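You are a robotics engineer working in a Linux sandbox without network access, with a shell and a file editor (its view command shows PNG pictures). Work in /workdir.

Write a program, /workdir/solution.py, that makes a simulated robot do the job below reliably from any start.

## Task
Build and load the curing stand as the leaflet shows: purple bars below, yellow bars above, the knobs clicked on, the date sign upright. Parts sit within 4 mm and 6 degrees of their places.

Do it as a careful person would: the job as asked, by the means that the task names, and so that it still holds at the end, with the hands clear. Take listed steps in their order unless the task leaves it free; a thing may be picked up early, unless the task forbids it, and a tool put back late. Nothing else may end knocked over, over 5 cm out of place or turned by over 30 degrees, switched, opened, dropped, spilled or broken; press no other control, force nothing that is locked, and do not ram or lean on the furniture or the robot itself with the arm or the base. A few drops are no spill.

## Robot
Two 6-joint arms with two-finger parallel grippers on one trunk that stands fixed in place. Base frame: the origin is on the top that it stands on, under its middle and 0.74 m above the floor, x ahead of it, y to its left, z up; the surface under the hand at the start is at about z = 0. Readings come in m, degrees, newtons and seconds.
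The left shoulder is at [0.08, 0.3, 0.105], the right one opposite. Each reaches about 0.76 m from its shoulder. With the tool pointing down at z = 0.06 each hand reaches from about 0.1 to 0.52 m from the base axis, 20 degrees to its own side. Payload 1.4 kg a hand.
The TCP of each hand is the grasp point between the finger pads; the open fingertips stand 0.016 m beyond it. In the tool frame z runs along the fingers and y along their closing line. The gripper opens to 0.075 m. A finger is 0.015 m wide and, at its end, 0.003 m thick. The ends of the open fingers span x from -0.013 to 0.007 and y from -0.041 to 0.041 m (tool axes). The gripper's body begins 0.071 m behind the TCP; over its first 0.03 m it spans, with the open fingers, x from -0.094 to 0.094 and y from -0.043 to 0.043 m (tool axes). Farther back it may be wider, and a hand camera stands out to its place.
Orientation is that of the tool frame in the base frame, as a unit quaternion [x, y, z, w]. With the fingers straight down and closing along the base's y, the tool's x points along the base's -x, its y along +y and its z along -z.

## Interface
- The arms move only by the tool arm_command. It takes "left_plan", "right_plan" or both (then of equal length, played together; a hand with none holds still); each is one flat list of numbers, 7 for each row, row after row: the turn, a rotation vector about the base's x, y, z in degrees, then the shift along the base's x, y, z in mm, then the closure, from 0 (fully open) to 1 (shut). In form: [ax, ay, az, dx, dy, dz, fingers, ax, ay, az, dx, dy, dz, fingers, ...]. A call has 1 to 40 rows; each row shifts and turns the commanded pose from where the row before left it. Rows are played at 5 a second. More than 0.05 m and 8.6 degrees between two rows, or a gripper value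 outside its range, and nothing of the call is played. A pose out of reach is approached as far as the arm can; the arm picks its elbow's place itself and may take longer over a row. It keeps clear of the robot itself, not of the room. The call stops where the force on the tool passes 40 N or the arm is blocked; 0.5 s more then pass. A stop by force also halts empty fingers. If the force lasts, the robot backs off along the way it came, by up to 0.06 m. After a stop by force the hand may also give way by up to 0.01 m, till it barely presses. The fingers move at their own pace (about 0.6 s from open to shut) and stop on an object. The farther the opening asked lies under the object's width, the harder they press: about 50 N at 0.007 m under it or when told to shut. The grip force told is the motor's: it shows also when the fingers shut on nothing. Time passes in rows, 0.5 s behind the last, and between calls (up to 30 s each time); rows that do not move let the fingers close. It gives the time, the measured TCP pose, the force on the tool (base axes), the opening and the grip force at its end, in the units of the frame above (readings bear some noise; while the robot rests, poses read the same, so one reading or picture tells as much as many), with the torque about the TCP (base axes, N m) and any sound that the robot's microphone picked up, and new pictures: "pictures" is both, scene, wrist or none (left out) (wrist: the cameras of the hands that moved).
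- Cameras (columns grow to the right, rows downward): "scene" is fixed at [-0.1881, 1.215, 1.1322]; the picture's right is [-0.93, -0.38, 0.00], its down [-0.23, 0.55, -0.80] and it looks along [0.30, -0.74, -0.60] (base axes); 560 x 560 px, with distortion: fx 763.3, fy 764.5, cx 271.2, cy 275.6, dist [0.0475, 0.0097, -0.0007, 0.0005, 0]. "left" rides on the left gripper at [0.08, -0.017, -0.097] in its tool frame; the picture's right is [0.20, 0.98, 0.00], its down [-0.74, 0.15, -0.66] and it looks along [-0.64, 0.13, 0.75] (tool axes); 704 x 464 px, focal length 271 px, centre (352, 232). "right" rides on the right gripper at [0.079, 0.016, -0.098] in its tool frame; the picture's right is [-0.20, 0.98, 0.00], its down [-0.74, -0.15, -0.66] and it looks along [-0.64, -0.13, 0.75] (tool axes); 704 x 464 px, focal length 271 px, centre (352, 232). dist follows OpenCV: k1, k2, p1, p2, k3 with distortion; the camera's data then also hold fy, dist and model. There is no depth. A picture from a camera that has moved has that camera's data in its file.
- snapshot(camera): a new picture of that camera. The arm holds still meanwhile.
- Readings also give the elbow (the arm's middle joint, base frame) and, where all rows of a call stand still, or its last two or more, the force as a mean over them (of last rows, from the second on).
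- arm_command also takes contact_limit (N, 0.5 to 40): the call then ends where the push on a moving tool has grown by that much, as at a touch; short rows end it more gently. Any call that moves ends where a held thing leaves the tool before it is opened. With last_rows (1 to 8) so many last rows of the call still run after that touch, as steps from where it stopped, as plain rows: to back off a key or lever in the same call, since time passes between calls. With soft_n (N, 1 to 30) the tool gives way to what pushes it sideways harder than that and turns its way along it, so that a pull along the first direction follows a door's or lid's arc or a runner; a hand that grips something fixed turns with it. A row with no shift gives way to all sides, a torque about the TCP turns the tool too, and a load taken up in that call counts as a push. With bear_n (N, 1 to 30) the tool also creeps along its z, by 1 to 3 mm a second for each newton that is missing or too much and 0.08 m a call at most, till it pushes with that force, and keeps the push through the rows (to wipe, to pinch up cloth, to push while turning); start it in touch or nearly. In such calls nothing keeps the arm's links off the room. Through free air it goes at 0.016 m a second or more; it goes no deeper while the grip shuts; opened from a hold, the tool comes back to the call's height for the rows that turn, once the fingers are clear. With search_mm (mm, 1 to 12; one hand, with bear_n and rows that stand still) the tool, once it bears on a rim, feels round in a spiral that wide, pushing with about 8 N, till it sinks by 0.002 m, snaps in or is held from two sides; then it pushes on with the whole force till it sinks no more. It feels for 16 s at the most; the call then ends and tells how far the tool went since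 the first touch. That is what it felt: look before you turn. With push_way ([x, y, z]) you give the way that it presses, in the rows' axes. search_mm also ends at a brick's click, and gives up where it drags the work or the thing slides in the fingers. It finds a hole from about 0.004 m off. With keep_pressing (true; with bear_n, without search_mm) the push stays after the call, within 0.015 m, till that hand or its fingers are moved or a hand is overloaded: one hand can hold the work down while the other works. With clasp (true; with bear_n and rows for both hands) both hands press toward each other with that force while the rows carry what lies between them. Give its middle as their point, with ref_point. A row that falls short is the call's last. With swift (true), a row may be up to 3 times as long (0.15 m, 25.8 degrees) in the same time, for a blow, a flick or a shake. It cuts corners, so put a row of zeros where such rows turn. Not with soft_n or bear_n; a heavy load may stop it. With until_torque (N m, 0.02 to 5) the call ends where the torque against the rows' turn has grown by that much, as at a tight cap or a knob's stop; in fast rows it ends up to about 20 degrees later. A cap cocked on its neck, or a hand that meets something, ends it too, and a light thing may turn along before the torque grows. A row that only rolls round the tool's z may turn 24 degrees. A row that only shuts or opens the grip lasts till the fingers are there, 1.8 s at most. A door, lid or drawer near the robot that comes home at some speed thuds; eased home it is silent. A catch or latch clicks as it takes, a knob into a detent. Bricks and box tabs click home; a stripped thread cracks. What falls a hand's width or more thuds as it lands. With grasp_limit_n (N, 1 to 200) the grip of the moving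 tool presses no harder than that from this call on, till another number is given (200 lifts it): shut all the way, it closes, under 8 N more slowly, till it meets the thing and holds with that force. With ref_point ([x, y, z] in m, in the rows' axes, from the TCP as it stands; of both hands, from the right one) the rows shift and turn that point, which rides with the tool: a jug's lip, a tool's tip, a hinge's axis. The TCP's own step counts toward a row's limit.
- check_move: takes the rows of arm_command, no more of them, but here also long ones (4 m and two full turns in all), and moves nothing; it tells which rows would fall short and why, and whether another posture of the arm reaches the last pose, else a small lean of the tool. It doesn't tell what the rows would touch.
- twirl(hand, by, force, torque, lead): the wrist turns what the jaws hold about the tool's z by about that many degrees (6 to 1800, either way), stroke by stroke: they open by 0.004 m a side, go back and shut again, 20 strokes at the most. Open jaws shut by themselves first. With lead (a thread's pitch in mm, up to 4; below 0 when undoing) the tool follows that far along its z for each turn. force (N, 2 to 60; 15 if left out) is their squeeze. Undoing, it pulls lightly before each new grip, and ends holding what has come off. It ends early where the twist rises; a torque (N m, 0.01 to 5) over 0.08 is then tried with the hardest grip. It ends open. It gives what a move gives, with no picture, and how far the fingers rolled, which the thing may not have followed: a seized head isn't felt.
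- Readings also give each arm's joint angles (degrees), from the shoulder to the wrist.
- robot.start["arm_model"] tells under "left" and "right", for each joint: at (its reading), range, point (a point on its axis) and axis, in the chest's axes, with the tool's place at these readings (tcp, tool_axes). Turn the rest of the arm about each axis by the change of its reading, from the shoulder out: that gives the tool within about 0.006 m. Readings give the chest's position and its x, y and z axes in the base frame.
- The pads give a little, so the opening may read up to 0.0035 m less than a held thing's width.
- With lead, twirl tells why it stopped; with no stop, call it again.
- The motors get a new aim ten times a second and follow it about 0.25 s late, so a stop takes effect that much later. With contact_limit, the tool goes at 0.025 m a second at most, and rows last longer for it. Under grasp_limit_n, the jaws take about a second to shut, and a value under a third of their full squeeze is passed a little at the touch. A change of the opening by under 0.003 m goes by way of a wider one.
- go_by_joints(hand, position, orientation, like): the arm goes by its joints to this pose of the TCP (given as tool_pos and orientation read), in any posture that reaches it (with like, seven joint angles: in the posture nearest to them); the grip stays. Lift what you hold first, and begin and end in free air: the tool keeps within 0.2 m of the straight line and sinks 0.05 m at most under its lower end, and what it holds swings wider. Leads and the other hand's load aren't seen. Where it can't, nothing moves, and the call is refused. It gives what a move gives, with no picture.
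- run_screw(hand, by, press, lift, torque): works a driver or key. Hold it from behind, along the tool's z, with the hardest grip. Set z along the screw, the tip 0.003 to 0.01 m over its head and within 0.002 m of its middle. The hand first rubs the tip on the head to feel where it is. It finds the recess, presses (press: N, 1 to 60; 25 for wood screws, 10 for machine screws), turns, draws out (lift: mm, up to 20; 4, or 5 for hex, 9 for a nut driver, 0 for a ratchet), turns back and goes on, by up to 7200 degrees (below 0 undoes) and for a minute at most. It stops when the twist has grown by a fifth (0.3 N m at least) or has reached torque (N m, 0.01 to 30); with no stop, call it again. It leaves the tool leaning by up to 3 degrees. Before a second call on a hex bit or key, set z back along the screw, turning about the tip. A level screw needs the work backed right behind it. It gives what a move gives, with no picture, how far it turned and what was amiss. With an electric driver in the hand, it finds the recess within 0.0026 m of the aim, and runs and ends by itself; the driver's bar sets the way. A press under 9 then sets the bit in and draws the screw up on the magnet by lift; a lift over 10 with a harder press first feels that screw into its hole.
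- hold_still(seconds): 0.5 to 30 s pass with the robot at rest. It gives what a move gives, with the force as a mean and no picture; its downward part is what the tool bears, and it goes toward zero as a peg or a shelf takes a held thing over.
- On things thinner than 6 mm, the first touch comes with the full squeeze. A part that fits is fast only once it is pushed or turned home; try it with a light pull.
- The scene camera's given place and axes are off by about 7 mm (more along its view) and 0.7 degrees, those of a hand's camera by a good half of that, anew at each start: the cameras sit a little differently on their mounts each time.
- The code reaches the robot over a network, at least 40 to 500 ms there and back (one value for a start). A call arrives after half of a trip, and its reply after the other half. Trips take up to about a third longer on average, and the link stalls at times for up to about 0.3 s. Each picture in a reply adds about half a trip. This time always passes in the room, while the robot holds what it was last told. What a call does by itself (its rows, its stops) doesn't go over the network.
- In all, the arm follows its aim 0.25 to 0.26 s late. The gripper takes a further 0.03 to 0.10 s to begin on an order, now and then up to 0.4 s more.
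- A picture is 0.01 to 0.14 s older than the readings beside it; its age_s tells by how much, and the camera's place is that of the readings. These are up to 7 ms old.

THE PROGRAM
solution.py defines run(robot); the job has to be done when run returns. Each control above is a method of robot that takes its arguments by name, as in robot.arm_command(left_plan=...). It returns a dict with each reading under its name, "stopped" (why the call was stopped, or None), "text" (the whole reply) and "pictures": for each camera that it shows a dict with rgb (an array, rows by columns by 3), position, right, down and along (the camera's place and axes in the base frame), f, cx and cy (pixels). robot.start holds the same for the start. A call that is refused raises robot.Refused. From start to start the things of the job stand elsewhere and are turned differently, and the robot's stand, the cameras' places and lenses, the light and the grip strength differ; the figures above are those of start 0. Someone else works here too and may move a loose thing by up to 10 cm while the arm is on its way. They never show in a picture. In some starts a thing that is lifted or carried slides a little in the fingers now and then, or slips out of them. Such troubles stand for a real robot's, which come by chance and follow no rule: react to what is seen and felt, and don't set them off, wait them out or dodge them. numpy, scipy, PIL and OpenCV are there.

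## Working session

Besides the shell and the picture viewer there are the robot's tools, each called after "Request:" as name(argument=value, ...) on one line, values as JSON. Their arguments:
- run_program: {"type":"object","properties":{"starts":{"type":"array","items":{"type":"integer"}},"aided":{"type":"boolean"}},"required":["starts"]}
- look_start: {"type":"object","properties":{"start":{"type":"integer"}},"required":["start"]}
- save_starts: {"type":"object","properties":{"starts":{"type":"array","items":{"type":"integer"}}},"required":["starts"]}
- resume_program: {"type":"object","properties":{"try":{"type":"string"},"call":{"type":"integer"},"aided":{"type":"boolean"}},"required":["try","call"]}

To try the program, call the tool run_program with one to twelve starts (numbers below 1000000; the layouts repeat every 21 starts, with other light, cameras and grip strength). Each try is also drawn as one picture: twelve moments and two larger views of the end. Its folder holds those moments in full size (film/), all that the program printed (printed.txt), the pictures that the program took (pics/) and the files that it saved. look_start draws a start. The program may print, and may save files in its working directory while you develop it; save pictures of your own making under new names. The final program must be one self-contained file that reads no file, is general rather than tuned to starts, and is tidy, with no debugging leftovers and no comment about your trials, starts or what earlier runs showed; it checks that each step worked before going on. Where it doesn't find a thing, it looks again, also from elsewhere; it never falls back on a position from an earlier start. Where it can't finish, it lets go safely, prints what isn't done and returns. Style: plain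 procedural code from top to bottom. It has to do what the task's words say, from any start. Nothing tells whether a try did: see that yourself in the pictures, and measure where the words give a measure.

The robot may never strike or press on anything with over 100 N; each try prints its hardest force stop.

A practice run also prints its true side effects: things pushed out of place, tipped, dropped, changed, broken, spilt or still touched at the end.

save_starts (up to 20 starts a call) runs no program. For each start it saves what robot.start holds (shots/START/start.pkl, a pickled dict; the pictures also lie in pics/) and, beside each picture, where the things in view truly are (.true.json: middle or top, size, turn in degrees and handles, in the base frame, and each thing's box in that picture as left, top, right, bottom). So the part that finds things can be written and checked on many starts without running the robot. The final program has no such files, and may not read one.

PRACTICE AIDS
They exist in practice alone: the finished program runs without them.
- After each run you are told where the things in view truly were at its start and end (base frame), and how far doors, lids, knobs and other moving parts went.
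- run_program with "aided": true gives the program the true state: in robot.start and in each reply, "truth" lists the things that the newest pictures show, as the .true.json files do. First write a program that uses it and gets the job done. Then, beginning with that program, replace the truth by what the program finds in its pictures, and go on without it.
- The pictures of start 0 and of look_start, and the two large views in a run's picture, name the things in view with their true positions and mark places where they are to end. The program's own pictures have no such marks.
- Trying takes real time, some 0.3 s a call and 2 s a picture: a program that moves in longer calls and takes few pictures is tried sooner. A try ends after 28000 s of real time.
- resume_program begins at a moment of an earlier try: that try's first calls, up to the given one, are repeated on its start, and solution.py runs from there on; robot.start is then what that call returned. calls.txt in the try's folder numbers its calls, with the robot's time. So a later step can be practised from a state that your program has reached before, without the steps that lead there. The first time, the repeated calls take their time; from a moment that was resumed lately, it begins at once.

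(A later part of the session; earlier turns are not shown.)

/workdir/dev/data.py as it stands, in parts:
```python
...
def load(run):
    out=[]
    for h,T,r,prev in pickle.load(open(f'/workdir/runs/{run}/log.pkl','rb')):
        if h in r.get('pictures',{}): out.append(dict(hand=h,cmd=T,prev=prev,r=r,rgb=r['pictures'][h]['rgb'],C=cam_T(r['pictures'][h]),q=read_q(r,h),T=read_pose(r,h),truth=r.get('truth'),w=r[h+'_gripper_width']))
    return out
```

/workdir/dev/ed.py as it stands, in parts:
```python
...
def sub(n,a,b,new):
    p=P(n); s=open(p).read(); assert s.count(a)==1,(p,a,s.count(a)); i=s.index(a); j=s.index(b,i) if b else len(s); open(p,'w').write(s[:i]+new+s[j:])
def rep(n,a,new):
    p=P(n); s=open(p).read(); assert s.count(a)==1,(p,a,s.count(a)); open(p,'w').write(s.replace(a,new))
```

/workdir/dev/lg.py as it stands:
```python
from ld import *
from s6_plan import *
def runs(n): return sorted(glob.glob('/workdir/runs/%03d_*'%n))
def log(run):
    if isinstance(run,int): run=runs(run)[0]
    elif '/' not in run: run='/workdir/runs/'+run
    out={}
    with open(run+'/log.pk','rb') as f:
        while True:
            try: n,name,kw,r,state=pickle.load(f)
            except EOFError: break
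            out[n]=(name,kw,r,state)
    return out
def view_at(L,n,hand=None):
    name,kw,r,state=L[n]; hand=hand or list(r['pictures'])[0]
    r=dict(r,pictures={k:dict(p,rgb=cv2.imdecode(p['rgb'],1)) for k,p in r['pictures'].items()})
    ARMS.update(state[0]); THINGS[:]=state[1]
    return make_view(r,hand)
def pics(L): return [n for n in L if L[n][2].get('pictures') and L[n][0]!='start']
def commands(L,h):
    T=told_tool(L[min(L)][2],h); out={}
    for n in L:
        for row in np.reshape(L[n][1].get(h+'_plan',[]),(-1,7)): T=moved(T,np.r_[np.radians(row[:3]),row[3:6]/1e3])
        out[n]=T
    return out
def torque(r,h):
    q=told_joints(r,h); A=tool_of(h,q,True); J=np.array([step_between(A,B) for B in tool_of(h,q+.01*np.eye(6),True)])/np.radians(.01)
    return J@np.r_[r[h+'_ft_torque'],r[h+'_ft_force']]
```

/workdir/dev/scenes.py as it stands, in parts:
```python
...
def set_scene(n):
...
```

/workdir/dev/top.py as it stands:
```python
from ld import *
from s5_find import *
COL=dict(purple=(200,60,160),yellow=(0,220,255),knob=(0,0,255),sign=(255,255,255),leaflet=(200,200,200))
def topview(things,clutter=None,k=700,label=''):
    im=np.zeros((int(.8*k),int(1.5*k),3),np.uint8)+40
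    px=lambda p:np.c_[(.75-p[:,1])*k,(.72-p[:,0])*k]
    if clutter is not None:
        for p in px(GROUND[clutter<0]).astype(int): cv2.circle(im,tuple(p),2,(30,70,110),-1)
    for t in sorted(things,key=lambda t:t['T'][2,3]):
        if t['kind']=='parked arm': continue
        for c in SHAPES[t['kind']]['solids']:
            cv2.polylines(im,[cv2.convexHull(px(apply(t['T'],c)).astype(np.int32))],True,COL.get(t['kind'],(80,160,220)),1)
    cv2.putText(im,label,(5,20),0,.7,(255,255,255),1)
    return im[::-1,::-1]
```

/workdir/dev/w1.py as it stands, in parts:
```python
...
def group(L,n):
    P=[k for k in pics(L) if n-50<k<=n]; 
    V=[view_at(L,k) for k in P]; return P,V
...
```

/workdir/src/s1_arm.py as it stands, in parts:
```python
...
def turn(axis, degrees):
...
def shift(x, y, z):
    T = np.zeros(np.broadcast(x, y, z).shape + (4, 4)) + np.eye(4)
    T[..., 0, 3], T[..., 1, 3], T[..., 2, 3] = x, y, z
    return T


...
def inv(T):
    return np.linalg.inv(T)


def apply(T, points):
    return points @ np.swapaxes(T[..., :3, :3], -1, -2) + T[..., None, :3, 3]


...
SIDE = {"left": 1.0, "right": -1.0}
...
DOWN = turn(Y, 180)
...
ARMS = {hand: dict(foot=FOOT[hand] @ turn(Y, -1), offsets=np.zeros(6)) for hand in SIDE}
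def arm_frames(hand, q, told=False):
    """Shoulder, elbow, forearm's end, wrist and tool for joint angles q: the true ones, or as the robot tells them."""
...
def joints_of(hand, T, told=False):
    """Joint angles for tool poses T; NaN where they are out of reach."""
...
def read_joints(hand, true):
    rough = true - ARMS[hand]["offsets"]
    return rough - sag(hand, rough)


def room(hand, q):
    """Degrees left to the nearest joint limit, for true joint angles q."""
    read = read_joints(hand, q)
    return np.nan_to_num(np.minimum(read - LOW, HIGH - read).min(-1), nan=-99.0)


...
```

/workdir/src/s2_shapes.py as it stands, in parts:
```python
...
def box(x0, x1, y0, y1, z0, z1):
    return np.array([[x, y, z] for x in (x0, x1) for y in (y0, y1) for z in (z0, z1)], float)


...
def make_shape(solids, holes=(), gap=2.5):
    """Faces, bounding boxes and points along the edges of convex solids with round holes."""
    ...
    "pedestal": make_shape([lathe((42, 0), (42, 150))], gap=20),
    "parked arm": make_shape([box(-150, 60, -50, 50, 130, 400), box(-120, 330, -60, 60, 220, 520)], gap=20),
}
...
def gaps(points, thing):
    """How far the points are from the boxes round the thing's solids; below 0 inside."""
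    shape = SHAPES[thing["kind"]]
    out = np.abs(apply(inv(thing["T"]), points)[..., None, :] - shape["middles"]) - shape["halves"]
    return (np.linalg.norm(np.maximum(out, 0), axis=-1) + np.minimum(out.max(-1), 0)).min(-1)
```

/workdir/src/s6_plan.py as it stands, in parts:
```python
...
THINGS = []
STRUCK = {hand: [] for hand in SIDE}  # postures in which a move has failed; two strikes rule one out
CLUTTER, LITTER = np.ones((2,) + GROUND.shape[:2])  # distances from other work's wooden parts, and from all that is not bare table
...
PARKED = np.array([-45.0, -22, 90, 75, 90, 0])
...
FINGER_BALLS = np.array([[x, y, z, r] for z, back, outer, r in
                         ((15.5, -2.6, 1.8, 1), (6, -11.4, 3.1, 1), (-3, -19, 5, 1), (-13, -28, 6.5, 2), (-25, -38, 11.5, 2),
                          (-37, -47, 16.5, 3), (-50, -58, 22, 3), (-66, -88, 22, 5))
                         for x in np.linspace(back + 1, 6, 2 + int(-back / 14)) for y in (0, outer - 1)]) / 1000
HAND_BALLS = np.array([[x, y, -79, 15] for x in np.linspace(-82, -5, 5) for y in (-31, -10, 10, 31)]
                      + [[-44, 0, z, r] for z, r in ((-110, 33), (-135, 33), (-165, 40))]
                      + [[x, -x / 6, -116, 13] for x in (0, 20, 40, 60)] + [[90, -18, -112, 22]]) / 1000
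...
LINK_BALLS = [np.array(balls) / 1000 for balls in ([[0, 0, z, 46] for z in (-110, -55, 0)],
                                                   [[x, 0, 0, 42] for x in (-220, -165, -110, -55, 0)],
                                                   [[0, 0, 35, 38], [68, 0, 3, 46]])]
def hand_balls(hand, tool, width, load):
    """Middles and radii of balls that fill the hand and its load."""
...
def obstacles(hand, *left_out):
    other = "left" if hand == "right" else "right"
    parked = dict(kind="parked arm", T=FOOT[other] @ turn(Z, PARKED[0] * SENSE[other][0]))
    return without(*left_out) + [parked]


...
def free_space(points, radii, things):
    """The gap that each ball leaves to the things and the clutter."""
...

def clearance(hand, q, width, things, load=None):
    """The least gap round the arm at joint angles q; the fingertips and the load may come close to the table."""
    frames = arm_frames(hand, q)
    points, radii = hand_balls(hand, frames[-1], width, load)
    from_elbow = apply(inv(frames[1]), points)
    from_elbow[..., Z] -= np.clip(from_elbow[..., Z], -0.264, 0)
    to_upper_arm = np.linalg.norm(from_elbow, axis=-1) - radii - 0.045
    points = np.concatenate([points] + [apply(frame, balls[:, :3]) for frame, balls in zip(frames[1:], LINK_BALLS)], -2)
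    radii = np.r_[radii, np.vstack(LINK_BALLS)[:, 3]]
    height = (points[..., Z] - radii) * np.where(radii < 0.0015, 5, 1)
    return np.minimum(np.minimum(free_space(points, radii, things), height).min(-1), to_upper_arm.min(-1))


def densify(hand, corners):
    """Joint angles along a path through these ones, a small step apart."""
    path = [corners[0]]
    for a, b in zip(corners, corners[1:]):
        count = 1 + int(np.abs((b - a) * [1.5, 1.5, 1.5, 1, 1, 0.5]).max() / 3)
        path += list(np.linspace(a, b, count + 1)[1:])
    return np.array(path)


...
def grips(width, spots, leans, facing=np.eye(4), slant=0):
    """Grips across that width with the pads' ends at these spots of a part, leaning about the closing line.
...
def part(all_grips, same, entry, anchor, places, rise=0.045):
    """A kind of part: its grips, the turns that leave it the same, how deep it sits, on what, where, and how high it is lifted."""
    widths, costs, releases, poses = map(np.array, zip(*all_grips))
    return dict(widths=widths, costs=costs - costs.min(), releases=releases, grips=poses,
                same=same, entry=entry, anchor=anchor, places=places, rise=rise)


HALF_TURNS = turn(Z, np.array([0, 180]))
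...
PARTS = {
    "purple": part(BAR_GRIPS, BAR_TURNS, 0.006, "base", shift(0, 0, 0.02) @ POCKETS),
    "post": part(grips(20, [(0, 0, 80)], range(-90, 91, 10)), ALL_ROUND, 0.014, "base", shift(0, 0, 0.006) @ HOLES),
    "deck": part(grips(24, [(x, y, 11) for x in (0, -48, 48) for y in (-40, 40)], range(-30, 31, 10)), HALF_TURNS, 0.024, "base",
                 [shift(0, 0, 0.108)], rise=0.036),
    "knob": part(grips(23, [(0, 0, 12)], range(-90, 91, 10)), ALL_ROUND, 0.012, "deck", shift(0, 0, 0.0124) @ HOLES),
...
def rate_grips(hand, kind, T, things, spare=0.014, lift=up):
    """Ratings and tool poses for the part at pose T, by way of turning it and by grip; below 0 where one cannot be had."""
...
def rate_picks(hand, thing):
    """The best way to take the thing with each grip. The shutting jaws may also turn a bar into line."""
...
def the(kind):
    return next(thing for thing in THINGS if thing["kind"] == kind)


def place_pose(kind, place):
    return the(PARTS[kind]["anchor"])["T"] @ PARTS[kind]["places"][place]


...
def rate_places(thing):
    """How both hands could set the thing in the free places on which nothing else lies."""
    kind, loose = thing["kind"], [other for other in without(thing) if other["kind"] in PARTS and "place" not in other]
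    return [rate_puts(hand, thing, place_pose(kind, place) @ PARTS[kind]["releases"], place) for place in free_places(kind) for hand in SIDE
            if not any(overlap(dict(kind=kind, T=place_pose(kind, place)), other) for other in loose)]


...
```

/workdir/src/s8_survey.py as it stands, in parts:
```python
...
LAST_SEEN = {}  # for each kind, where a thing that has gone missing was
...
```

```bash
cd /workdir/dev; export OMP_NUM_THREADS=1 OPENBLAS_NUM_THREADS=1; cat > sc7.py <<'E'
from lg import *
import re
from scipy.optimize import least_squares
np.set_printoptions(precision=1,suppress=True,linewidth=220)
S=pickle.load(open('../runs/017_start44/self2.pk','rb')); B=[]
for h,aims,act,told,t in S:
    m=re.search(r'row ([\d, ]+) \(row (\d+): (.*?); short by ([\d.]+) m and ([\d.]+)',t)
    if not m: B.append((h,aims[-1],act,0,'')); continue
    k=int(m.group(2))-1
    if k>9: B.append((h,aims[k],act,float(m.group(4))*1e3,m.group(3)[-4:]))
nf=2*len(FINGER_BALLS); grp=np.r_[np.zeros(nf),np.ones(20),np.full(3,2),np.full(5,3),np.full(10,4)].astype(int)
P=[];L1=[];EL=[];O1=[]
for h,q,w,s,_ in B:
    F=arm_frames(h,q,True); p,r=hand_balls(h,F[-1],w,None)
    p=np.concatenate([p]+[apply(f,b[:,:3]) for f,b in zip(F[1:],LINK_BALLS)]); r=np.r_[r,np.vstack(LINK_BALLS)[:,3]]*1e3
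    o='left' if h=='right' else 'right'; Fo=arm_frames(o,PARKED,True)
    P.append(p*1e3); L1.append(apply(inv(F[0]),p)*1e3); EL.append(apply(inv(F[1]),p)*1e3); O1.append([apply(inv(Fo[0]),p)*1e3,apply(inv(Fo[1]),p)*1e3])
P,L1,EL,O1=map(np.array,(P,L1,EL,O1)); s=np.array([b[3] for b in B]); why=np.array([b[4] for b in B])
loc=P*[1,0,1]+np.abs(P*[0,1,0])-[60,300,0]
def boxd(l,c,half):
    o=np.abs(l-c)-half; return np.linalg.norm(np.maximum(o,0),axis=-1)+np.minimum(o.max(-1),0)
def seg(e,x0,z0,z1):
    e=e-[x0,0,0]; e[...,2]-=np.clip(e[...,2],z0,z1); return np.linalg.norm(e,axis=-1)
names='px py pz pm sx sz0 sz1 sr ur tr th tm cam motor palm link'.split()
x0=np.array([36,100,55,5, 0,-20,0,50,40, 47,42,0, -8,0,0,0.]); sg=np.array([10,10,15,5, 15,20,20,10,10, 10,20,5, 10,8,8,8])
def parts(x):
    px,py,pz,pm,sx,sz0,sz1,sr,ur,tr,th,tm,cam,mot,palm,link=x
    rr=r+np.array([0,palm,mot,cam,link])[grp]; own=np.where(grp==4,1e3,0)
    tr_=np.minimum(np.minimum(boxd(P,[0,0,0],[tr,tr,th]),boxd(P,[0,0,0],[33,33,100])),boxd(P,[-67,0,300],[82,22,200]))-tm
    return np.stack([boxd(loc,[0,0,0],[px,py,pz])-pm,seg(L1,sx,sz0,sz1)-sr+own,seg(EL,0,-264,0)-ur+own,seg(O1[:,0],sx,sz0,sz1)-sr,seg(O1[:,1],0,-264,0)-ur,tr_],1)-rr
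def res(x):
    g=parts(x).reshape(len(P),-1).min(1); return np.r_[np.where(s>0,g+s,np.minimum(g+3,0))/3,(x-x0)/sg]
x=least_squares(res,x0,loss='soft_l1',diff_step=None,x_scale=sg).x
print(dict(zip(names,x.round(1))))
d=parts(x).reshape(len(P),-1); key=d.argmin(1); key=key//len(grp)*10+grp[key%len(grp)]; g=d.min(1)
for k in np.unique(key):
    b=(key==k)&(s>0); o=(key==k)&(s==0)
    if b.sum(): print('%02d'%k,b.sum(),'resid pct',np.percentile((g+s)[b],[0,5,50,95,100]),'other-arm',(why[b]==' arm').sum(),'| ok',o.sum(),np.percentile(g[o],[0,10]) if o.any() else '')
E
python sc7.py
```

```text
{'px': np.float64(38.3), 'py': np.float64(110.1), 'pz': np.float64(60.3), 'pm': np.float64(0.3), 'sx': np.float64(-7.6), 'sz0': np.float64(-10.9), 'sz1': np.float64(-11.2), 'sr': np.float64(61.6), 'ur': np.float64(47.5), 'tr': np.float64(47.5), 'th': np.float64(52.8), 'tm': np.float64(-0.7), 'cam': np.float64(-9.9), 'motor': np.float64(-7.3), 'palm': np.float64(-3.1), 'link': np.float64(-11.0)}
00 156 resid pct [-6.7 -3.2  0.1  7.6 10.6] other-arm 0 | ok 66 [-6.3 -4.2]
01 24 resid pct [-10.8  -5.9  -0.2   4.7  16.3] other-arm 0 | ok 20 [-9.8 -7.9]
02 1 resid pct [-0.7 -0.7 -0.7 -0.7 -0.7] other-arm 0 | ok 1 [2.4 2.4]
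03 35 resid pct [-6.7 -4.5  0.4  4.1 10.6] other-arm 0 | ok 26 [-6.3 -4.6]
04 1 resid pct [0.4 0.4 0.4 0.4 0.4] other-arm 0 | ok 0 
10 91 resid pct [-5.7 -3.8 -0.2  4.2  6.3] other-arm 0 | ok 6 [-7.4 -5.3]
11 27 resid pct [-7.7 -2.9  1.1  5.   9. ] other-arm 0 | ok 22 [-6.9 -4.6]
12 6 resid pct [-3.  -2.7  0.9  3.   3.2] other-arm 0 | ok 11 [-6.1 -1. ]
13 55 resid pct [-5.6 -3.2  0.3  6.   9.3] other-arm 0 | ok 56 [-6.5 -4.5]
20 3 resid pct [3.2 3.5 6.5 7.4 7.5] other-arm 0 | ok 0 
23 99 resid pct [-9.  -7.8 -0.2  7.4 11. ] other-arm 0 | ok 41 [-8.3 -2.9]
30 6 resid pct [-5.8 -5.7 -4.   3.6  5.5] other-arm 5 | ok 0 
40 1 resid pct [1.6 1.6 1.6 1.6 1.6] other-arm 0 | ok 0 
50 61 resid pct [-4.3 -3.3 -0.3  8.1 12. ] other-arm 0 | ok 60 [-7.1 -3.3]
51 3 resid pct [-0.5 -0.2  2.6  3.9  4.1] other-arm 0 | ok 14 [0.4 4. ]
53 4 resid pct [1.3 1.5 3.1 4.2 4.3] other-arm 0 | ok 33 [-5.3 -0.4]
54 1 resid pct [1.9 1.9 1.9 1.9 1.9] other-arm 0 | ok 6 [-12.1  -4.6]
```

```bash
cd /workdir/dev; cp -r ../src ../tmp/src_016; cat ed.py; cat scenes.py; python - <<'E'
from ed import *
rep(2,'''    "parked arm":''','''    "body": make_shape([box(22, 98, y - 110, y + 110, 0, 60) for y in (300, -300)]
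                       + [box(-47, 47, -47, 47, 0, 53), box(-33, 33, -33, 33, 53, 100), box(-150, 15, -22, 22, 100, 500)], gap=50),
    "parked arm":''')
sub(6,'def clearance(','def densify(','''def body_gap(hand, q, width, load):
    """The gap between the hand and the hull round the robot's own body, into which it refuses to move."""
    shoulder, elbow, _, _, tool = arm_frames(hand, read_joints(hand, q), told=True)
    points, radii = hand_balls(hand, tool, width, load)
    from_elbow = apply(inv(elbow), points)
    from_elbow[..., Z] -= np.clip(from_elbow[..., Z], -0.264, 0)
    to_arm = np.minimum(np.linalg.norm(from_elbow, axis=-1) - 0.048, np.linalg.norm(apply(inv(shoulder), points) + [0.008, 0, 0.011], axis=-1) - 0.061)
    own = 2 * len(FINGER_BALLS) + len(HAND_BALLS)
    to_arm[..., :own] = np.minimum(to_arm[..., :own], gaps(points[..., :own, :], dict(kind="body", T=np.eye(4))))
    return (to_arm - 0.7 * radii).min(-1) - 0.002


def clearance(hand, q, width, things, load=None):
    """The least gap round the arm at joint angles q; the fingertips and the load may come close to the table."""
    frames = arm_frames(hand, q)
    points, radii = hand_balls(hand, frames[-1], width, load)
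    points = np.concatenate([points] + [apply(frame, balls[:, :3]) for frame, balls in zip(frames[1:], LINK_BALLS)], -2)
    radii = np.r_[radii, np.vstack(LINK_BALLS)[:, 3]]
    height = (points[..., Z] - radii) * np.where(radii < 0.0015, 5, 1)
    return np.minimum(np.minimum(free_space(points, radii, things), height).min(-1), body_gap(hand, q, width, load))


''')
E
sed -n '/^def body_gap/,/^def densify/p' ../src/s6_plan.py | tail -15
```

```text
def P(n):
    import glob; return glob.glob('/workdir/src/s%s_*.py'%n)[0]
def sub(n,a,b,new):
    p=P(n); s=open(p).read(); assert s.count(a)==1,(p,a,s.count(a)); i=s.index(a); j=s.index(b,i) if b else len(s); open(p,'w').write(s[:i]+new+s[j:])
def rep(n,a,new):
    p=P(n); s=open(p).read(); assert s.count(a)==1,(p,a,s.count(a)); open(p,'w').write(s.replace(a,new))
from top import *
from s6_plan import *
import json
def truth_scene(n):
    out={}
    for f in glob.glob(f'/workdir/shots/{n}/pics/*.true.json'):
        for t in json.load(open(f))['things']:
            k=KIND[t['name']]; c=t['centre']; z={'purple':.0296,'yellow':.0296,'post':.006,'sign':.008}.get(k,0)
            out[(k,round(c[0],2),round(c[1],2))]=dict(kind=k,T=shift(c[0],c[1],z)@turn(2,t['yaw'])@shift(0,0.0145*(k=='base'),0))
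    A=list(out.values()); of=lambda k:[t for t in A if t['kind']==k]
    for s in of('sign'): A.append(dict(kind='holder',T=s['T']@shift(0,0,-.008)))
    P=of('post')
    if len(P)==4:
        c=np.mean([t['T'][:3,3] for t in P],0); d=P[0]['T'][:3,3]-P[1]['T'][:3,3]; A.append(dict(kind='rack',T=shift(c[0],c[1],0)@turn(Z,np.degrees(np.arctan2(d[1],d[0])))))
    d=of('deck')[0]['T']; A.append(dict(kind='leaflet',T=shift(d[0,3]+.072,d[1,3]+.2,0)@turn(Y,30)))
    return A+[dict(kind='trunk',T=np.eye(4))]+[dict(kind='pedestal',T=FOOT[h]) for h in SIDE]
def set_scene(n):
    if isinstance(n,str): load_cal(n); A,C=pickle.load(open(f'../runs/{n}/scene.pkl','rb'))
    else:
        A,C=truth_scene(n),1
        for h in SIDE: ARMS[h].update(foot=FOOT[h]@turn(Y,-1),offsets=np.zeros(6))
    for t in A:
        if t['kind']=='sign' and t['T'][0,1]<0: t['T']=t['T']@turn(Z,180)
    THINGS[:]=A; CLUTTER[:]=C; LITTER[:]=pickle.load(open(f'../runs/{n}/litter.pkl','rb')) if isinstance(n,str) else 1
    to_arm[..., :own] = np.minimum(to_arm[..., :own], gaps(points[..., :own, :], dict(kind="body", T=np.eye(4))))
    return (to_arm - 0.7 * radii).min(-1) - 0.002


def clearance(hand, q, width, things, load=None):
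    """The least gap round the arm at joint angles q; the fingertips and the load may come close to the table."""
    frames = arm_frames(hand, q)
    points, radii = hand_balls(hand, frames[-1], width, load)
    points = np.concatenate([points] + [apply(frame, balls[:, :3]) for frame, balls in zip(frames[1:], LINK_BALLS)], -2)
    radii = np.r_[radii, np.vstack(LINK_BALLS)[:, 3]]
    height = (points[..., Z] - radii) * np.where(radii < 0.0015, 5, 1)
    return np.minimum(np.minimum(free_space(points, radii, things), height).min(-1), body_gap(hand, q, width, load))


def densify(hand, corners):
```

```bash
cd /workdir/dev; export OMP_NUM_THREADS=1 OPENBLAS_NUM_THREADS=1; python - <<'E'
from ed import *
sub(6,'    to_arm = np.minimum(','def clearance(','''    to_upper_arm = np.linalg.norm(from_elbow, axis=-1) - 0.048
    to_shoulder = np.linalg.norm(apply(inv(shoulder), points) + [0.008, 0, 0.011], axis=-1) - 0.061
    return (np.min([to_upper_arm, to_shoulder, gaps(points, dict(kind="body", T=np.eye(4)))], 0) - 0.7 * radii).min(-1) - 0.002


''')
E
cat > t_b.py <<'E'
from lg import *
import time
np.set_printoptions(precision=1,suppress=True,linewidth=220)
def load_cp(run,n):
    a,t,c,cal,lit,st,ls=pickle.load(open('/workdir/runs/%s/cp%03d.pk'%(run,n),'rb'))
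    ARMS.update(a); THINGS[:]=t; CLUTTER[:]=c; LITTER[:]=lit; LAST_SEEN.clear(); LAST_SEEN.update(ls)
    for h in SIDE: STRUCK[h]=[]
if __name__=='__main__':
  for run,n,kind in (('016_start43',447,'yellow'),('016_start53',int(sys.argv[1]),'sign')):
    load_cp(run,n); th=[t for t in THINGS if t['kind']==kind and 'place' not in t][0]; print(run,th['T'][:3,3]*1e3,'base',the('base')['T'][:3,3]*1e3,the('base')['T'][:3,1])
    t0=time.time()
    for p in [rate_picks(h,th) for h in SIDE]+rate_places(th):
        k=np.argsort(-p['ratings'])[:6]; k=k[p['ratings'][k]>0]
        print(p['hand'],p.get('place','pick'),(p['ratings']>0).sum(),[(int(i),round(float(p['ratings'][i]),1),joints_of(p['hand'],p['tools'][i]).round().tolist(),round(1e3*float(body_gap(p['hand'],joints_of(p['hand'],p['tools'][i]),PARTS[kind]['widths'][i]+.014,None)))) for i in k[:4]])
    print(time.time()-t0)
E
ls ../runs/016_start53/cp*; grep -n "sign" ../runs/016_start53/printed.txt | head -20
```

```text
../runs/016_start53/cp046.pk
../runs/016_start53/cp069.pk
../runs/016_start53/cp092.pk
../runs/016_start53/cp113.pk
../runs/016_start53/cp137.pk
../runs/016_start53/cp163.pk
../runs/016_start53/cp189.pk
../runs/016_start53/cp212.pk
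../runs/016_start53/cp237.pk
../runs/016_start53/cp244.pk
../runs/016_start53/cp289.pk
../runs/016_start53/cp312.pk
../runs/016_start53/cp363.pk
../runs/016_start53/cp386.pk
../runs/016_start53/cp410.pk
../runs/016_start53/cp435.pk
../runs/016_start53/cp460.pk
../runs/016_start53/cp488.pk
../runs/016_start53/cp515.pk
../runs/016_start53/cp563.pk
../runs/016_start53/cp587.pk
../runs/016_start53/cp593.pk
../runs/016_start53/cp636.pk
../runs/016_start53/cp675.pk
../runs/016_start53/cp712.pk
../runs/016_start53/cp750.pk
../runs/016_start53/cp790.pk
../runs/016_start53/cp832.pk
../runs/016_start53/cp868.pk
143:[289]   doubt sign None [282.81 708.99   8.  ] 0.61 102 [-0.44 -1.18 -0.66]
144:[289]   seek sign 0.61 s0.60 n102 [282. 708.   8.] z1.00 | T0.62 s0.46 n135 [313. 695.   8.] z0.70 | T0.41 s0.50 n151 [304. 669.  16.] z0.41 | T0.39 s0.42 n143 [310. 725.   1.] z0.80
240:[415]   target open 75 0.88 36 [ 0.1   1.58 -0.45] [ 0.    0.   -0.26] doubt [0.17 0.46 0.29] TRUE sign [280. 708.  31.] yaw -82.0 tilt 0
341:[563] sign left grip 6 place None 14.6 [0.28 0.71 0.01]
342:[567]   target open 64 0.92 56 [-0.72 -0.48 -0.05] [-0.01  0.02  1.19] doubt [0.19 0.59 0.38] TRUE sign [280. 708.  31.] yaw -82.0 tilt 0
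346:[576]   load 0.90 53 (0.90) [-1.25  0.32  0.92] [-0.24 -0.67 -0.04] doubt [0.29 0.1  0.93] TRUE sign [372. 211.  45.] yaw -121.0 tilt 1
349:[582]   load 0.73 54 (0.73) [-1.2   0.18  0.76] [-0.09 -0.76 -0.03] doubt [0.41 0.11 0.93] TRUE sign [370. 212.  27.] yaw -121.0 tilt 1
353:[587] sign left grip 24 place 0 13.5 [0.37 0.21 0.  ]
355:[589] sign left grip 53 place 0 12.0 [0.37 0.21 0.  ]
357:[591] sign left grip 84 place 0 11.2 [0.37 0.21 0.  ]
359:Trouble: no hand can move a sign part
365:Trouble: no hand can move a sign part
371:Trouble: no hand can move a sign part
375:Trouble: no hand can move a sign part
379:Trouble: no hand can move a sign part
383:Trouble: no hand can move a sign part
390:Trouble: no hand can move a sign part
396:Trouble: no hand can move a sign part
397:Not done: 1 x sign
```

```bash
cd /workdir/dev; export OMP_NUM_THREADS=1 OPENBLAS_NUM_THREADS=1; python t_b.py 563; sed -n 338,360p ../runs/016_start53/printed.txt | cut -c1-250; grep -n "sign" ../runs/015_start53/printed.txt ../runs/013_start53/printed.txt | cut -c1-200 | head -20
```

```text
[559]   ease 3 1.0 [-1.36 -1.03  1.37] [-0.48 -0.21  0.05] F [0.  0.  1.6] 
[563]   stand deck 0.74 50 [ 0.99 -0.63 -0.57] [-0.04  0.03 -0.08] doubt [0.23 0.11 0.14]
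[563]   check 0.48 98 [-1.33 -0.66  1.13] [-0.55  0.08  0.27] doubt [0.2  0.03 0.09] TRUE bar [228. 352. 150.] yaw 174.0 tilt 0
[563] sign left grip 6 place None 14.6 [0.28 0.71 0.01]
[567]   target open 64 0.92 56 [-0.72 -0.48 -0.05] [-0.01  0.02  1.19] doubt [0.19 0.59 0.38] TRUE sign [280. 708.  31.] yaw -82.0 tilt 0
[571]   settle 2 [-0.19  0.84  0.3 ] [-0.1   0.09  0.04] droop [-0.25  0.09 -0.8   0.76 -0.26 -0.19] q [-59.  37.  70.  58. 103.  36.]
[572]   shut 0.003 [ 0.18 -0.54 -0.31]
[573]   ease 0.0 0.0 [-0.16 -0.91 -3.87] [-0.32 -0.02 -0.11] F [0.3 1.3 0.6] 
[576]   load 0.90 53 (0.90) [-1.25  0.32  0.92] [-0.24 -0.67 -0.04] doubt [0.29 0.1  0.93] TRUE sign [372. 211.  45.] yaw -121.0 tilt 1
[576]   miss [ -1.77   1.08 -22.46] [-0.63 -0.47 -0.17]
[581]   settle 3 [-0.27 -0.67  0.11] [ 0.02  0.01 -0.08] droop [-0.32 -0.77 -0.34  0.84 -0.2  -0.23] q [ 18.  13. 107.  58. 108.  75.]
[582]   load 0.73 54 (0.73) [-1.2   0.18  0.76] [-0.09 -0.76 -0.03] doubt [0.41 0.11 0.93] TRUE sign [370. 212.  27.] yaw -121.0 tilt 1
[582]   miss [-0.35 -0.3  -4.93] [ 0.01  0.18 -0.02]
[583]   ease 0.0 0.0 [ 1.05 -0.29  1.72] [-0.16 -0.13  0.01] F [0.6 0.2 1.8] 
[584]   ease 3 0.0 [0.56 0.39 0.41] [ 0.1  -0.11 -0.06] F [ 0.7 -0.1  3.5] 
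[587] sign left grip 24 place 0 13.5 [0.37 0.21 0.  ]
[589]   reach left hand would fall short: row 11 (row 11: the arm would meet the robot's body; short by 0.012 m and 2.0 degrees; another posture of the arm reaches the last pose)
[589] sign left grip 53 place 0 12.0 [0.37 0.21 0.  ]
[591]   reach left hand would fall short: row 11 (row 11: the arm would meet the robot's body; short by 0.004 m and 1.0 degrees; another posture of the arm reaches the last pose)
[591] sign left grip 84 place 0 11.2 [0.37 0.21 0.  ]
[593]   reach left hand would fall short: row 10, 11 (row 10: the arm would meet the robot's body; short by 0.012 m and 2.0 degrees; another posture of the arm reaches the last pose)
Trouble: no hand can move a sign part
[636]   follow base 0.78 0.78 [-1.29  0.29  0.01]
../runs/015_start53/printed.txt:35:[133]   others sign 0.51/38
../runs/015_start53/printed.txt:53:[155]   others sign 0.54/78
../runs/015_start53/printed.txt:70:[221]   gone sign [286.43 710.85   8.09] 0.49 349
../runs/015_start53/printed.txt:73:[221]   found sign [231.55 371.95   0.  ] [-0. -0.  1.] 0.53 68
../runs/015_start53/printed.txt:78:[262]   found sign [234.57 359.85   0.  ] [-0. -0.  1.] 0.75 11
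../runs/015_start53/printed.txt:81:[304]   gone sign [234.57 359.85   0.  ] 0.00 0
../runs/015_start53/printed.txt:84:[304]   found sign [303.42 576.23  -0.  ] [ 0. -0.  1.] 0.51 276
../runs/015_start53/printed.txt:365:[839]   others sign 0.57/18
../runs/015_start53/printed.txt:560:Not done: ['purple', 'post', 'deck', 'knob', 'yellow', 'sign']
../runs/013_start53/printed.txt:2:[46] sign left grip 6 place None 33.0 [0.28 0.71]
../runs/013_start53/printed.txt:8:[56]   load 0.96 54 [-0.89  0.21 -0.04] [-0.27 -0.09 -0.08] doubt [0.34 0.1  0.92] TRUE sign [174. 164.  54.] yaw -168.0 tilt 1
../runs/013_start53/printed.txt:11:[60]   load 0.95 55 [-0.98  0.15  0.16] [-0.17 -0.8  -0.08] doubt [0.3  0.1  0.94] TRUE sign [172. 167.  28.] yaw -168.0 tilt 1
../runs/013_start53/printed.txt:15:[65] sign left grip 2 place 0 17.1 [0.18 0.17]
../runs/013_start53/printed.txt:21:[74]   load 0.59 41 [-0.56  0.26  0.12] [-0.37  0.5   0.02] doubt [0.39 0.13 1.02] TRUE sign [149. 341.  65.] yaw -97.0 tilt 11
../runs/013_start53/printed.txt:25:[78]   load 0.67 41 [-0.09  0.15 -0.14] [-0.23  1.03 -0.03] doubt [0.39 0.13 1.02] TRUE sign [148. 337.  48.] yaw -96.0 tilt 11
../runs/013_start53/printed.txt:31:[85]   upright 0.91 33 [-0.64 -0.28 -0.25] [-0.91 -1.58  0.39] TRUE sign [153. 338.  31.] yaw -96.0 tilt 0
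../runs/013_start53/printed.txt:33:[87]   check 0.45 24 [-0.87 -0.71  0.42] [-0.79 -3.44  0.37] doubt [0.6  0.56 1.45] TRUE sign [153. 338.  31.] yaw -96.0 tilt 0
../runs/013_start53/printed.txt:34:[87] sign left grip 3 place 0 15.9 [0.16 0.34]
../runs/013_start53/printed.txt:40:[99]   load 0.07 49 [0.61 0.04 0.26] [-0.09 -0.92 -0.02] doubt [0.46 0.13 1.09] TRUE sign [155. 341.  90.] yaw -97.0 tilt 9
../runs/013_start53/printed.txt:44:[105]   load 0.18 50 [-0.56 -1.93 -2.2 ] [ 1.35  8.6  -0.4 ] doubt [0.98 0.19 2.66] TRUE sign [150. 342.  56.] yaw -97.0 tilt 9Traceback (most recent call last):
  File "/workdir/dev/t_b.py", line 10, in <module>
    load_cp(run,n); th=[t for t in THINGS if t['kind']==kind and 'place' not in t][0]; print(run,th['T'][:3,3]*1e3,'base',the('base')['T'][:3,3]*1e3,the('base')['T'][:3,1])
    ~~~~~~~^^^^^^^
  File "/workdir/dev/t_b.py", line 6, in load_cp
    ARMS.update(a); THINGS[:]=t; CLUTTER[:]=c; LITTER[:]=lit; LAST_SEEN.clear(); LAST_SEEN.update(ls)
                                                              ^^^^^^^^^
NameError: name 'LAST_SEEN' is not defined
```

```bash
cd /workdir/dev; export OMP_NUM_THREADS=1 OPENBLAS_NUM_THREADS=1; sed -i 's/^from lg import \*/from lg import *\nfrom s9_work import */' t_b.py; python t_b.py 563 | cut -c1-400; sed -n 15,34p ../runs/013_start53/printed.txt | cut -c1-200
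```

```text
016_start43 [ 179.2 -362.4   29.6] base [ 314.7 -122.3    0.6] [ 1. -0.  0.]
left pick 0 []
right pick 12 [(3, 8.0, [-31.0, -16.0, 137.0, 60.0, 91.0, 21.0], 14), (10, 7.6, [-28.0, -21.0, 141.0, 62.0, 91.0, 24.0], 11), (17, 7.6, [-33.0, -11.0, 134.0, 58.0, 91.0, 19.0], 21), (2, 7.5, [-35.0, -0.0, 129.0, 67.0, 86.0, 16.0], 22)]
left 0 13 [(21, 6.3, [67.0, 15.0, 85.0, 53.0, 135.0, 54.0], 140), (23, 6.1, [70.0, 14.0, 86.0, 56.0, 136.0, 58.0], 118), (5, 6.0, [59.0, 27.0, 63.0, 74.0, 114.0, 54.0], 152), (6, 6.0, [65.0, 18.0, 80.0, 58.0, 128.0, 55.0], 141)]
right 0 12 [(5, 7.0, [49.0, 9.0, 87.0, 64.0, 112.0, 47.0], 157), (19, 6.6, [46.0, 12.0, 84.0, 63.0, 111.0, 44.0], 179), (12, 6.4, [52.0, 7.0, 90.0, 65.0, 113.0, 50.0], 136), (21, 6.4, [58.0, -2.0, 106.0, 44.0, 132.0, 47.0], 143)]
left 2 4 [(14, 5.4, [80.0, 38.0, 64.0, 68.0, 133.0, -106.0], 119), (24, 5.1, [77.0, 36.0, 58.0, 63.0, 146.0, 63.0], 92), (22, 4.8, [74.0, 37.0, 58.0, 60.0, 145.0, 59.0], 102), (26, 4.3, [72.0, 38.0, 57.0, 56.0, 143.0, 55.0], 114)]
right 2 12 [(5, 7.2, [36.0, -7.0, 104.0, 59.0, 107.0, 34.0], 135), (19, 6.7, [33.0, -3.0, 101.0, 58.0, 106.0, 31.0], 143), (12, 6.7, [39.0, -10.0, 107.0, 61.0, 108.0, 37.0], 129), (21, 6.5, [45.0, -21.0, 122.0, 39.0, 125.0, 34.0], 125)]
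0.19693946838378906
016_start53 [282.8 709.    8. ] base [231.4 328.2  -1.1] [ 1.  -0.1  0. ]
left pick 42 [(6, 7.8, [-59.0, 38.0, 70.0, 57.0, 103.0, 37.0], 206), (7, 7.7, [-57.0, 30.0, 84.0, 42.0, 110.0, 37.0], 221), (8, 7.6, [-54.0, 25.0, 96.0, 28.0, 117.0, 36.0], 233), (16, 7.5, [-58.0, 35.0, 75.0, 55.0, 103.0, 38.0], 208)]
right pick 0 []
left 0 0 []
right 0 0 []
0.17879486083984375
[65] sign left grip 2 place 0 17.1 [0.18 0.17]
[67]   target open 64 0.84 86 [-1.88  0.46 -0.17] [ 0.03  0.09 -0.33] doubt [0.09 0.09 0.37]
[67]   others rack 0.45/83
[69]   settle 0 [-0.83  0.69 -0.18] [-0.11 -0.2  -0.07] droop [0. 0. 0. 0. 0. 0.] q [ 27.   5. 125.  69.  77.  35.]
[70]   shut 0.003 [ 0.73 -0.59  0.28]
[71]   ease 0.0 0.0 [-1.1   0.51  0.24] [ 0.4   0.24 -0.32] F [-0.7 -0.2  0.5] 
[74]   load 0.59 41 [-0.56  0.26  0.12] [-0.37  0.5   0.02] doubt [0.39 0.13 1.02] TRUE sign [149. 341.  65.] yaw -97.0 tilt 11
[74]   stand base 0.94 653 [ 0.53 -0.78  0.86] [-0.07 -0.    0.19] doubt [0.08 0.06 0.14]
[74]   miss [ -0.21  -4.17 -29.61] [-0.48 -0.67  0.67]
[77]   settle 1 [ 0.37  0.46 -0.45] [ 0.1  -0.17  0.08] droop [-0.3  -0.13  0.17 -0.11  0.06 -0.15] q [-61. -18. 139.  76.  72.  17.]
[78]   load 0.67 41 [-0.09  0.15 -0.14] [-0.23  1.03 -0.03] doubt [0.39 0.13 1.02] TRUE sign [148. 337.  48.] yaw -96.0 tilt 11
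[78]   stand base 0.94 609 [-0.32 -0.06 -0.17] [-0.05  0.02 -0.12] doubt [0.08 0.06 0.12]
[78]   miss [  0.23   1.02 -12.94] [ 0.59 -0.09 -0.04]
[79]   ease 0.0 2.0 [ 0.51 -0.06  0.04] [ 0.31 -0.09  0.01] F [-0.4  0.5  0.4] 
[80]   ease 3 1.0 [ 0.21  1.16 -1.45] [ 0.26  0.16 -0.04] F [ 0.2 -1.   0.9] 
[83]   ease 0.0 0.0 [-0.84 -1.29 -0.35] [-0.14  0.38  0.08] F [-0.5  0.  -0.3] 
[85]   upright 0.91 33 [-0.64 -0.28 -0.25] [-0.91 -1.58  0.39] TRUE sign [153. 338.  31.] yaw -96.0 tilt 0
[87]   stand base 0.96 659 [-0.43  0.16  0.22] [-0.02  0.    0.07] doubt [0.08 0.06 0.14]
[87]   check 0.45 24 [-0.87 -0.71  0.42] [-0.79 -3.44  0.37] doubt [0.6  0.56 1.45] TRUE sign [153. 338.  31.] yaw -96.0 tilt 0
[87] sign left grip 3 place 0 15.9 [0.16 0.34]
```

```bash
cd /workdir/dev; export OMP_NUM_THREADS=1 OPENBLAS_NUM_THREADS=1; cat > t_s.py <<'E'
from scenes import *
np.set_printoptions(precision=1,suppress=True,linewidth=220)
MOUNT=shift(0.08,0,-0.097)
def finished(T):
    return [dict(kind='base',T=T)]+[dict(kind=k,T=T@(PARTS['deck']['places'][0] if PARTS[k]['anchor']=='deck' else np.eye(4))@p) for k in PARTS if k!='sign' for p in PARTS[k]['places']]
def sign_rating(T,fixed):
    seat=T@PARTS['sign']['places'][0]@PARTS['sign']['releases']
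    r=[rate_grips(h,'sign',seat,fixed+finished(T)+obstacles(h)[-1:])[0] for h in SIDE]
    return max(x.max() for x in r),sum((x>0).sum() for x in r)
if __name__=='__main__':
  for n in range(20):
    set_scene(n)
    for h in SIDE: ARMS[h]['mount']=MOUNT*1
    ARMS['left']['mount']=shift(.08,-.017,-.097); ARMS['right']['mount']=shift(.08,.017,-.097)
    fixed=[t for t in THINGS if t['kind'] not in PARTS and t['kind']!='base']; T=the('base')['T']
    print(n,T[:2,3]*1e3,'slot',place_pose('sign',0)[:2,3]*1e3,'deck',the('deck')['T'][:2,3]*1e3,'%.1f n%d'%sign_rating(T,fixed),flush=True)
    if n in (3,11):
        for yaw in (-20,0,20):
            for dx in (0,0.015,0.03): print('   yaw',yaw,'dx',dx,['%.1f n%d'%sign_rating(shift(dx,dy,0)@T@turn(Z,yaw),fixed) for dy in (-.04,-.02,0,.02,.04)])
E
python t_s.py
```

```text
0 [240.  -54.8] slot [ 224.6 -127.2] deck [455. -70.] 7.4 n57
1 [ 318.5 -123.8] slot [ 244.6 -119.9] deck [ 455. -120.] 7.4 n87
2 [315.5 176.8] slot [241.6 172.9] deck [455. 180.] 7.4 n81
3 [183.2  24. ] slot [110.8  39.4] deck [455.  30.] 6.2 n32
   yaw -20 dx 0 ['6.4 n36', '6.7 n30', '6.7 n31', '6.7 n35', '6.8 n37']
   yaw -20 dx 0.015 ['6.8 n64', '6.8 n49', '6.8 n47', '6.9 n45', '7.0 n47']
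   yaw -20 dx 0.03 ['6.9 n82', '6.9 n74', '7.0 n67', '7.1 n63', '7.1 n62']
   yaw 0 dx 0 ['6.2 n41', '6.2 n35', '6.2 n32', '6.1 n27', '6.1 n15']
   yaw 0 dx 0.015 ['6.5 n71', '6.5 n70', '6.5 n64', '6.6 n61', '6.6 n49']
   yaw 0 dx 0.03 ['6.6 n96', '6.7 n94', '6.7 n89', '6.7 n87', '6.8 n82']
   yaw 20 dx 0 ['6.2 n30', '6.2 n33', '6.2 n36', '6.2 n39', '6.2 n38']
   yaw 20 dx 0.015 ['6.5 n71', '6.5 n76', '6.5 n77', '6.5 n77', '6.5 n71']
   yaw 20 dx 0.03 ['6.6 n95', '6.6 n97', '6.6 n94', '6.6 n91', '6.6 n87']
4 [316.5 203.3] slot [242.5 202. ] deck [448. 237.] 7.4 n82
5 [ 318.4 -117.7] slot [ 244.7 -124.2] deck [ 455. -120.] 7.4 n86
6 [ 313.4 -127.3] slot [ 239.7 -120.8] deck [ 455. -120.] 7.4 n87
7 [326.5 -78. ] slot [252.5 -78. ] deck [455. -70.] 7.4 n91
8 [321.5 183.7] slot [247.5 185. ] deck [455. 180.] 7.4 n86
9 [ 326.5 -210.5] slot [ 252.5 -213.1] deck [ 455. -220.] 7.4 n84
10 [288.4 176.5] slot [214.8 184.2] deck [455. 180.] 7.4 n83
11 [225.4 329.5] slot [151.8 337.2] deck [398. 306.] 5.0 n1
   yaw -20 dx 0 ['5.8 n2', '5.8 n1', '-1.0 n0', '5.1 n1', '5.8 n3']
   yaw -20 dx 0.015 ['6.8 n10', '7.0 n8', '7.0 n8', '6.6 n7', '6.9 n9']
   yaw -20 dx 0.03 ['7.3 n24', '7.3 n28', '7.3 n28', '7.3 n22', '7.3 n23']
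   yaw 0 dx 0 ['-1.0 n0', '-1.0 n0', '5.0 n1', '6.5 n5', '7.0 n12']
   yaw 0 dx 0.015 ['-1.0 n0', '-1.0 n0', '5.8 n5', '7.0 n14', '7.3 n26']
   yaw 0 dx 0.03 ['5.9 n2', '6.5 n7', '7.1 n16', '7.3 n25', '7.4 n33']
   yaw 20 dx 0 ['4.5 n1', '-1.0 n0', '-1.0 n0', '-1.0 n0', '-1.0 n0']
   yaw 20 dx 0.015 ['4.7 n3', '-1.0 n0', '-1.0 n0', '-1.0 n0', '5.8 n3']
   yaw 20 dx 0.03 ['6.6 n8', '6.8 n8', '6.4 n8', '6.6 n20', '7.1 n40']
12 [ 304.5 -229.7] slot [ 230.5 -231. ] deck [ 444. -204.] 7.4 n83
13 [298.5 -33. ] slot [372.5 -33. ] deck [ 455. -120.] 6.3 n30
14 [318.5  -3.5] slot [244.5  -0.9] deck [452.  -9.] 7.4 n97
15 [ 292.4 -208.5] slot [ 218.8 -216.2] deck [ 454. -180.] 7.4 n84
16 [321.5  85.7] slot [247.5  87. ] deck [456.  69.] 7.4 n91
17 [309.4 180. ] slot [236.1 169.7] deck [454. 165.] 7.4 n79
18 [275.5 118.2] slot [201.6 122.1] deck [433.  46.] 7.4 n85
19 [310.5 278.3] slot [236.5 277. ] deck [452. 321.] 7.4 n81
```

```bash
cd /workdir/dev; export OMP_NUM_THREADS=1 OPENBLAS_NUM_THREADS=1; cat > t_b2.py <<'E'
from t_b import *
load_cp('016_start43',447)
th=[t for t in THINGS if t['kind']=='yellow' and 'place' not in t and t['T'][0,3]<0.13][0]; print(th['T'][:3,3]*1e3,th['T'][:3,0])
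spots=[(x,0,z) for x in (-34,-28,-22,0,22,28,34) for z in (8,14,20)]; leans=list(range(-60,61,15))
PARTS['yellow']=part(grips(24.4,spots,leans),HALF_TURNS,0.006,'deck',PARTS['yellow']['places'])
for h in SIDE:
    p=rate_picks(h,th); k=np.argsort(-p['ratings'])[:14]; k=k[p['ratings'][k]>0]; print(h,(p['ratings']>0).sum())
    for i in k:
        q=joints_of(h,p['tools'][i]); print('  ',spots[i//len(leans)],leans[i%len(leans)],'%.1f'%p['ratings'][i],q.round(),p['tools'][i][:3,3]*1e3,'body %.0f clear %.0f'%(1e3*body_gap(h,q,.0384,None),1e3*clearance(h,q,.0384,obstacles(h,th))))
E
python t_b2.py
```

```text
[ 107.2 -189.5   29.6] [-0.6  0.8 -0. ]
left 5
   (22, 0, 20) 60 2.2 [ 87.  20. 117. -16.  97.   5.] [ 110.1 -203.4   54.1] body 2 clear 2
   (0, 0, 20) 60 2.2 [ 84.  16. 123. -18.  86.  -1.] [ 107.  -181.7   54.1] body 1 clear 1
   (0, 0, 20) 45 2.1 [ 84.  20. 105.  10.  86.  -2.] [ 107.  -183.1   56. ] body -1 clear -1
   (-34, 0, 20) 30 2.1 [86. 24. 93. 34. 93.  7.] [  99.4 -151.8   57.4] body 5 clear 1
   (28, 0, 20) 60 2.1 [ 87.  21. 115. -16.  97.   5.] [ 111.3 -209.3   54.1] body 2 clear 2
right 5
   (-28, 0, 20) -15 4.3 [ 81. -19. 140.  70. 100. -45.] [ 122.6 -210.1   58.3] body 3 clear 3
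   (34, 0, 20) 0 2.7 [ 77. -16. 133.  62.  89. -25.] [ 100.3 -156.2   58.6] body 8 clear 3
   (34, 0, 8) -15 2.4 [ 81.   0. 127.  66.  94. -20.] [  99.8 -153.9   46.3] body 11 clear 11
   (34, 0, 14) -15 2.3 [ 81.  -0. 127.  68.  94. -20.] [  99.8 -153.9   52.3] body 11 clear 11
   (34, 0, 20) -15 2.2 [ 81.  -1. 126.  69.  94. -20.] [  99.8 -153.9   58.3] body 11 clear 11
```

```bash
cd /workdir/dev; export OMP_NUM_THREADS=1 OPENBLAS_NUM_THREADS=1; cat > t_b3.py <<'E'
from t_b import *
load_cp('016_start43',447)
th=[t for t in THINGS if t['kind']=='yellow' and 'place' not in t and t['T'][0,3]<0.13][0]
for h in SIDE:
  out=[]
  for x in (-34,-22,0,22,34):
   for z in (8,16):
    for tw in range(-45,46,15):
     for half in (0,180):
      leans=np.arange(-60,61,10)
      T=th['T']@shift(x/1e3,0,z/1e3)@turn(Z,tw+half)@turn(Y,-leans)@DOWN@shift(0,0,-.009); q=joints_of(h,T); ok=room(h,q)>3
      w=min(.0244/np.cos(np.radians(tw))+.018*abs(np.tan(np.radians(tw)))+.014,.075)
      if ok.any():
        g=clearance(h,q[ok],w,obstacles(h,th)); b=body_gap(h,q[ok],w,None)
        out+=[(round(gg*1e3),round(bb*1e3),x,z,tw,half,int(l),round(w*1e3),qq.round().tolist()) for gg,bb,l,qq in zip(g,b,leans[ok],q[ok])]
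  print(h); [print('  ',o) for o in sorted(out)[::-1][:22 if h=='right' else 6]]
E
python t_b3.py
```

```text
left
   (9, 9, 34, 16, -45, 180, 50, 67, [84.0, 13.0, 118.0, -1.0, 78.0, -8.0])
   (8, 8, 34, 16, -45, 180, 40, 67, [85.0, 18.0, 106.0, 17.0, 80.0, -10.0])
   (8, 8, 34, 8, -45, 180, 50, 67, [84.0, 14.0, 119.0, -3.0, 78.0, -8.0])
   (8, 8, 34, 8, -45, 180, 40, 67, [85.0, 19.0, 107.0, 15.0, 80.0, -10.0])
   (6, 10, 34, 16, -45, 180, 60, 67, [83.0, 11.0, 129.0, -20.0, 76.0, -7.0])
   (5, 5, 22, 16, -45, 180, 60, 67, [82.0, 13.0, 127.0, -19.0, 75.0, -7.0])
right
   (10, 10, 34, 16, -45, 0, -30, 67, [78.0, 15.0, 118.0, 77.0, 91.0, -4.0])
   (10, 10, 34, 8, -45, 0, -30, 67, [78.0, 16.0, 119.0, 76.0, 91.0, -4.0])
   (7, 7, -34, 16, 15, 180, -50, 44, [-4.0, 16.0, 136.0, 74.0, 65.0, 23.0])
   (6, 7, -34, 8, 15, 180, -50, 44, [-4.0, 17.0, 137.0, 72.0, 65.0, 23.0])
   (5, 5, 34, 16, -30, 0, -20, 53, [83.0, 4.0, 125.0, 71.0, 93.0, -13.0])
   (5, 5, 34, 16, -30, 0, -30, 53, [85.0, 13.0, 120.0, 77.0, 95.0, -11.0])
   (5, 5, 34, 8, -30, 0, -20, 53, [83.0, 4.0, 126.0, 69.0, 93.0, -13.0])
   (5, 5, 34, 8, -30, 0, -30, 53, [85.0, 14.0, 120.0, 75.0, 95.0, -11.0])
   (4, 4, 22, 16, -45, 0, -40, 67, [76.0, 23.0, 115.0, 82.0, 93.0, -5.0])
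   (4, 4, 22, 8, -45, 0, -40, 67, [76.0, 24.0, 116.0, 80.0, 93.0, -5.0])
   (3, 3, 34, 16, -45, 0, -20, 67, [77.0, 5.0, 124.0, 72.0, 90.0, -5.0])
   (3, 3, 34, 8, -45, 0, -20, 67, [77.0, 6.0, 125.0, 70.0, 90.0, -5.0])
   (3, 3, 22, 16, -45, 0, -30, 67, [76.0, 13.0, 120.0, 77.0, 92.0, -6.0])
   (3, 3, 22, 8, -45, 0, -30, 67, [76.0, 14.0, 121.0, 75.0, 92.0, -6.0])
   (3, 3, -22, 16, 15, 180, -50, 44, [-2.0, 14.0, 138.0, 73.0, 63.0, 25.0])
   (3, 3, -34, 16, -30, 0, -10, 53, [65.0, -17.0, 138.0, 68.0, 94.0, -31.0])
   (2, 2, 34, 16, -15, 0, -10, 44, [87.0, -8.0, 131.0, 66.0, 93.0, -25.0])
   (2, 2, 34, 8, -15, 0, -10, 44, [87.0, -8.0, 133.0, 64.0, 93.0, -25.0])
   (2, 2, -22, 8, 15, 180, -50, 44, [-2.0, 16.0, 139.0, 71.0, 63.0, 25.0])
   (2, 2, -34, 16, 15, 180, -40, 44, [-2.0, 5.0, 138.0, 72.0, 68.0, 30.0])
   (2, 2, -34, 8, 15, 180, -40, 44, [-2.0, 6.0, 139.0, 70.0, 68.0, 30.0])
   (1, 1, -34, 16, -45, 0, -40, 67, [66.0, 17.0, 124.0, 79.0, 99.0, -13.0])
```

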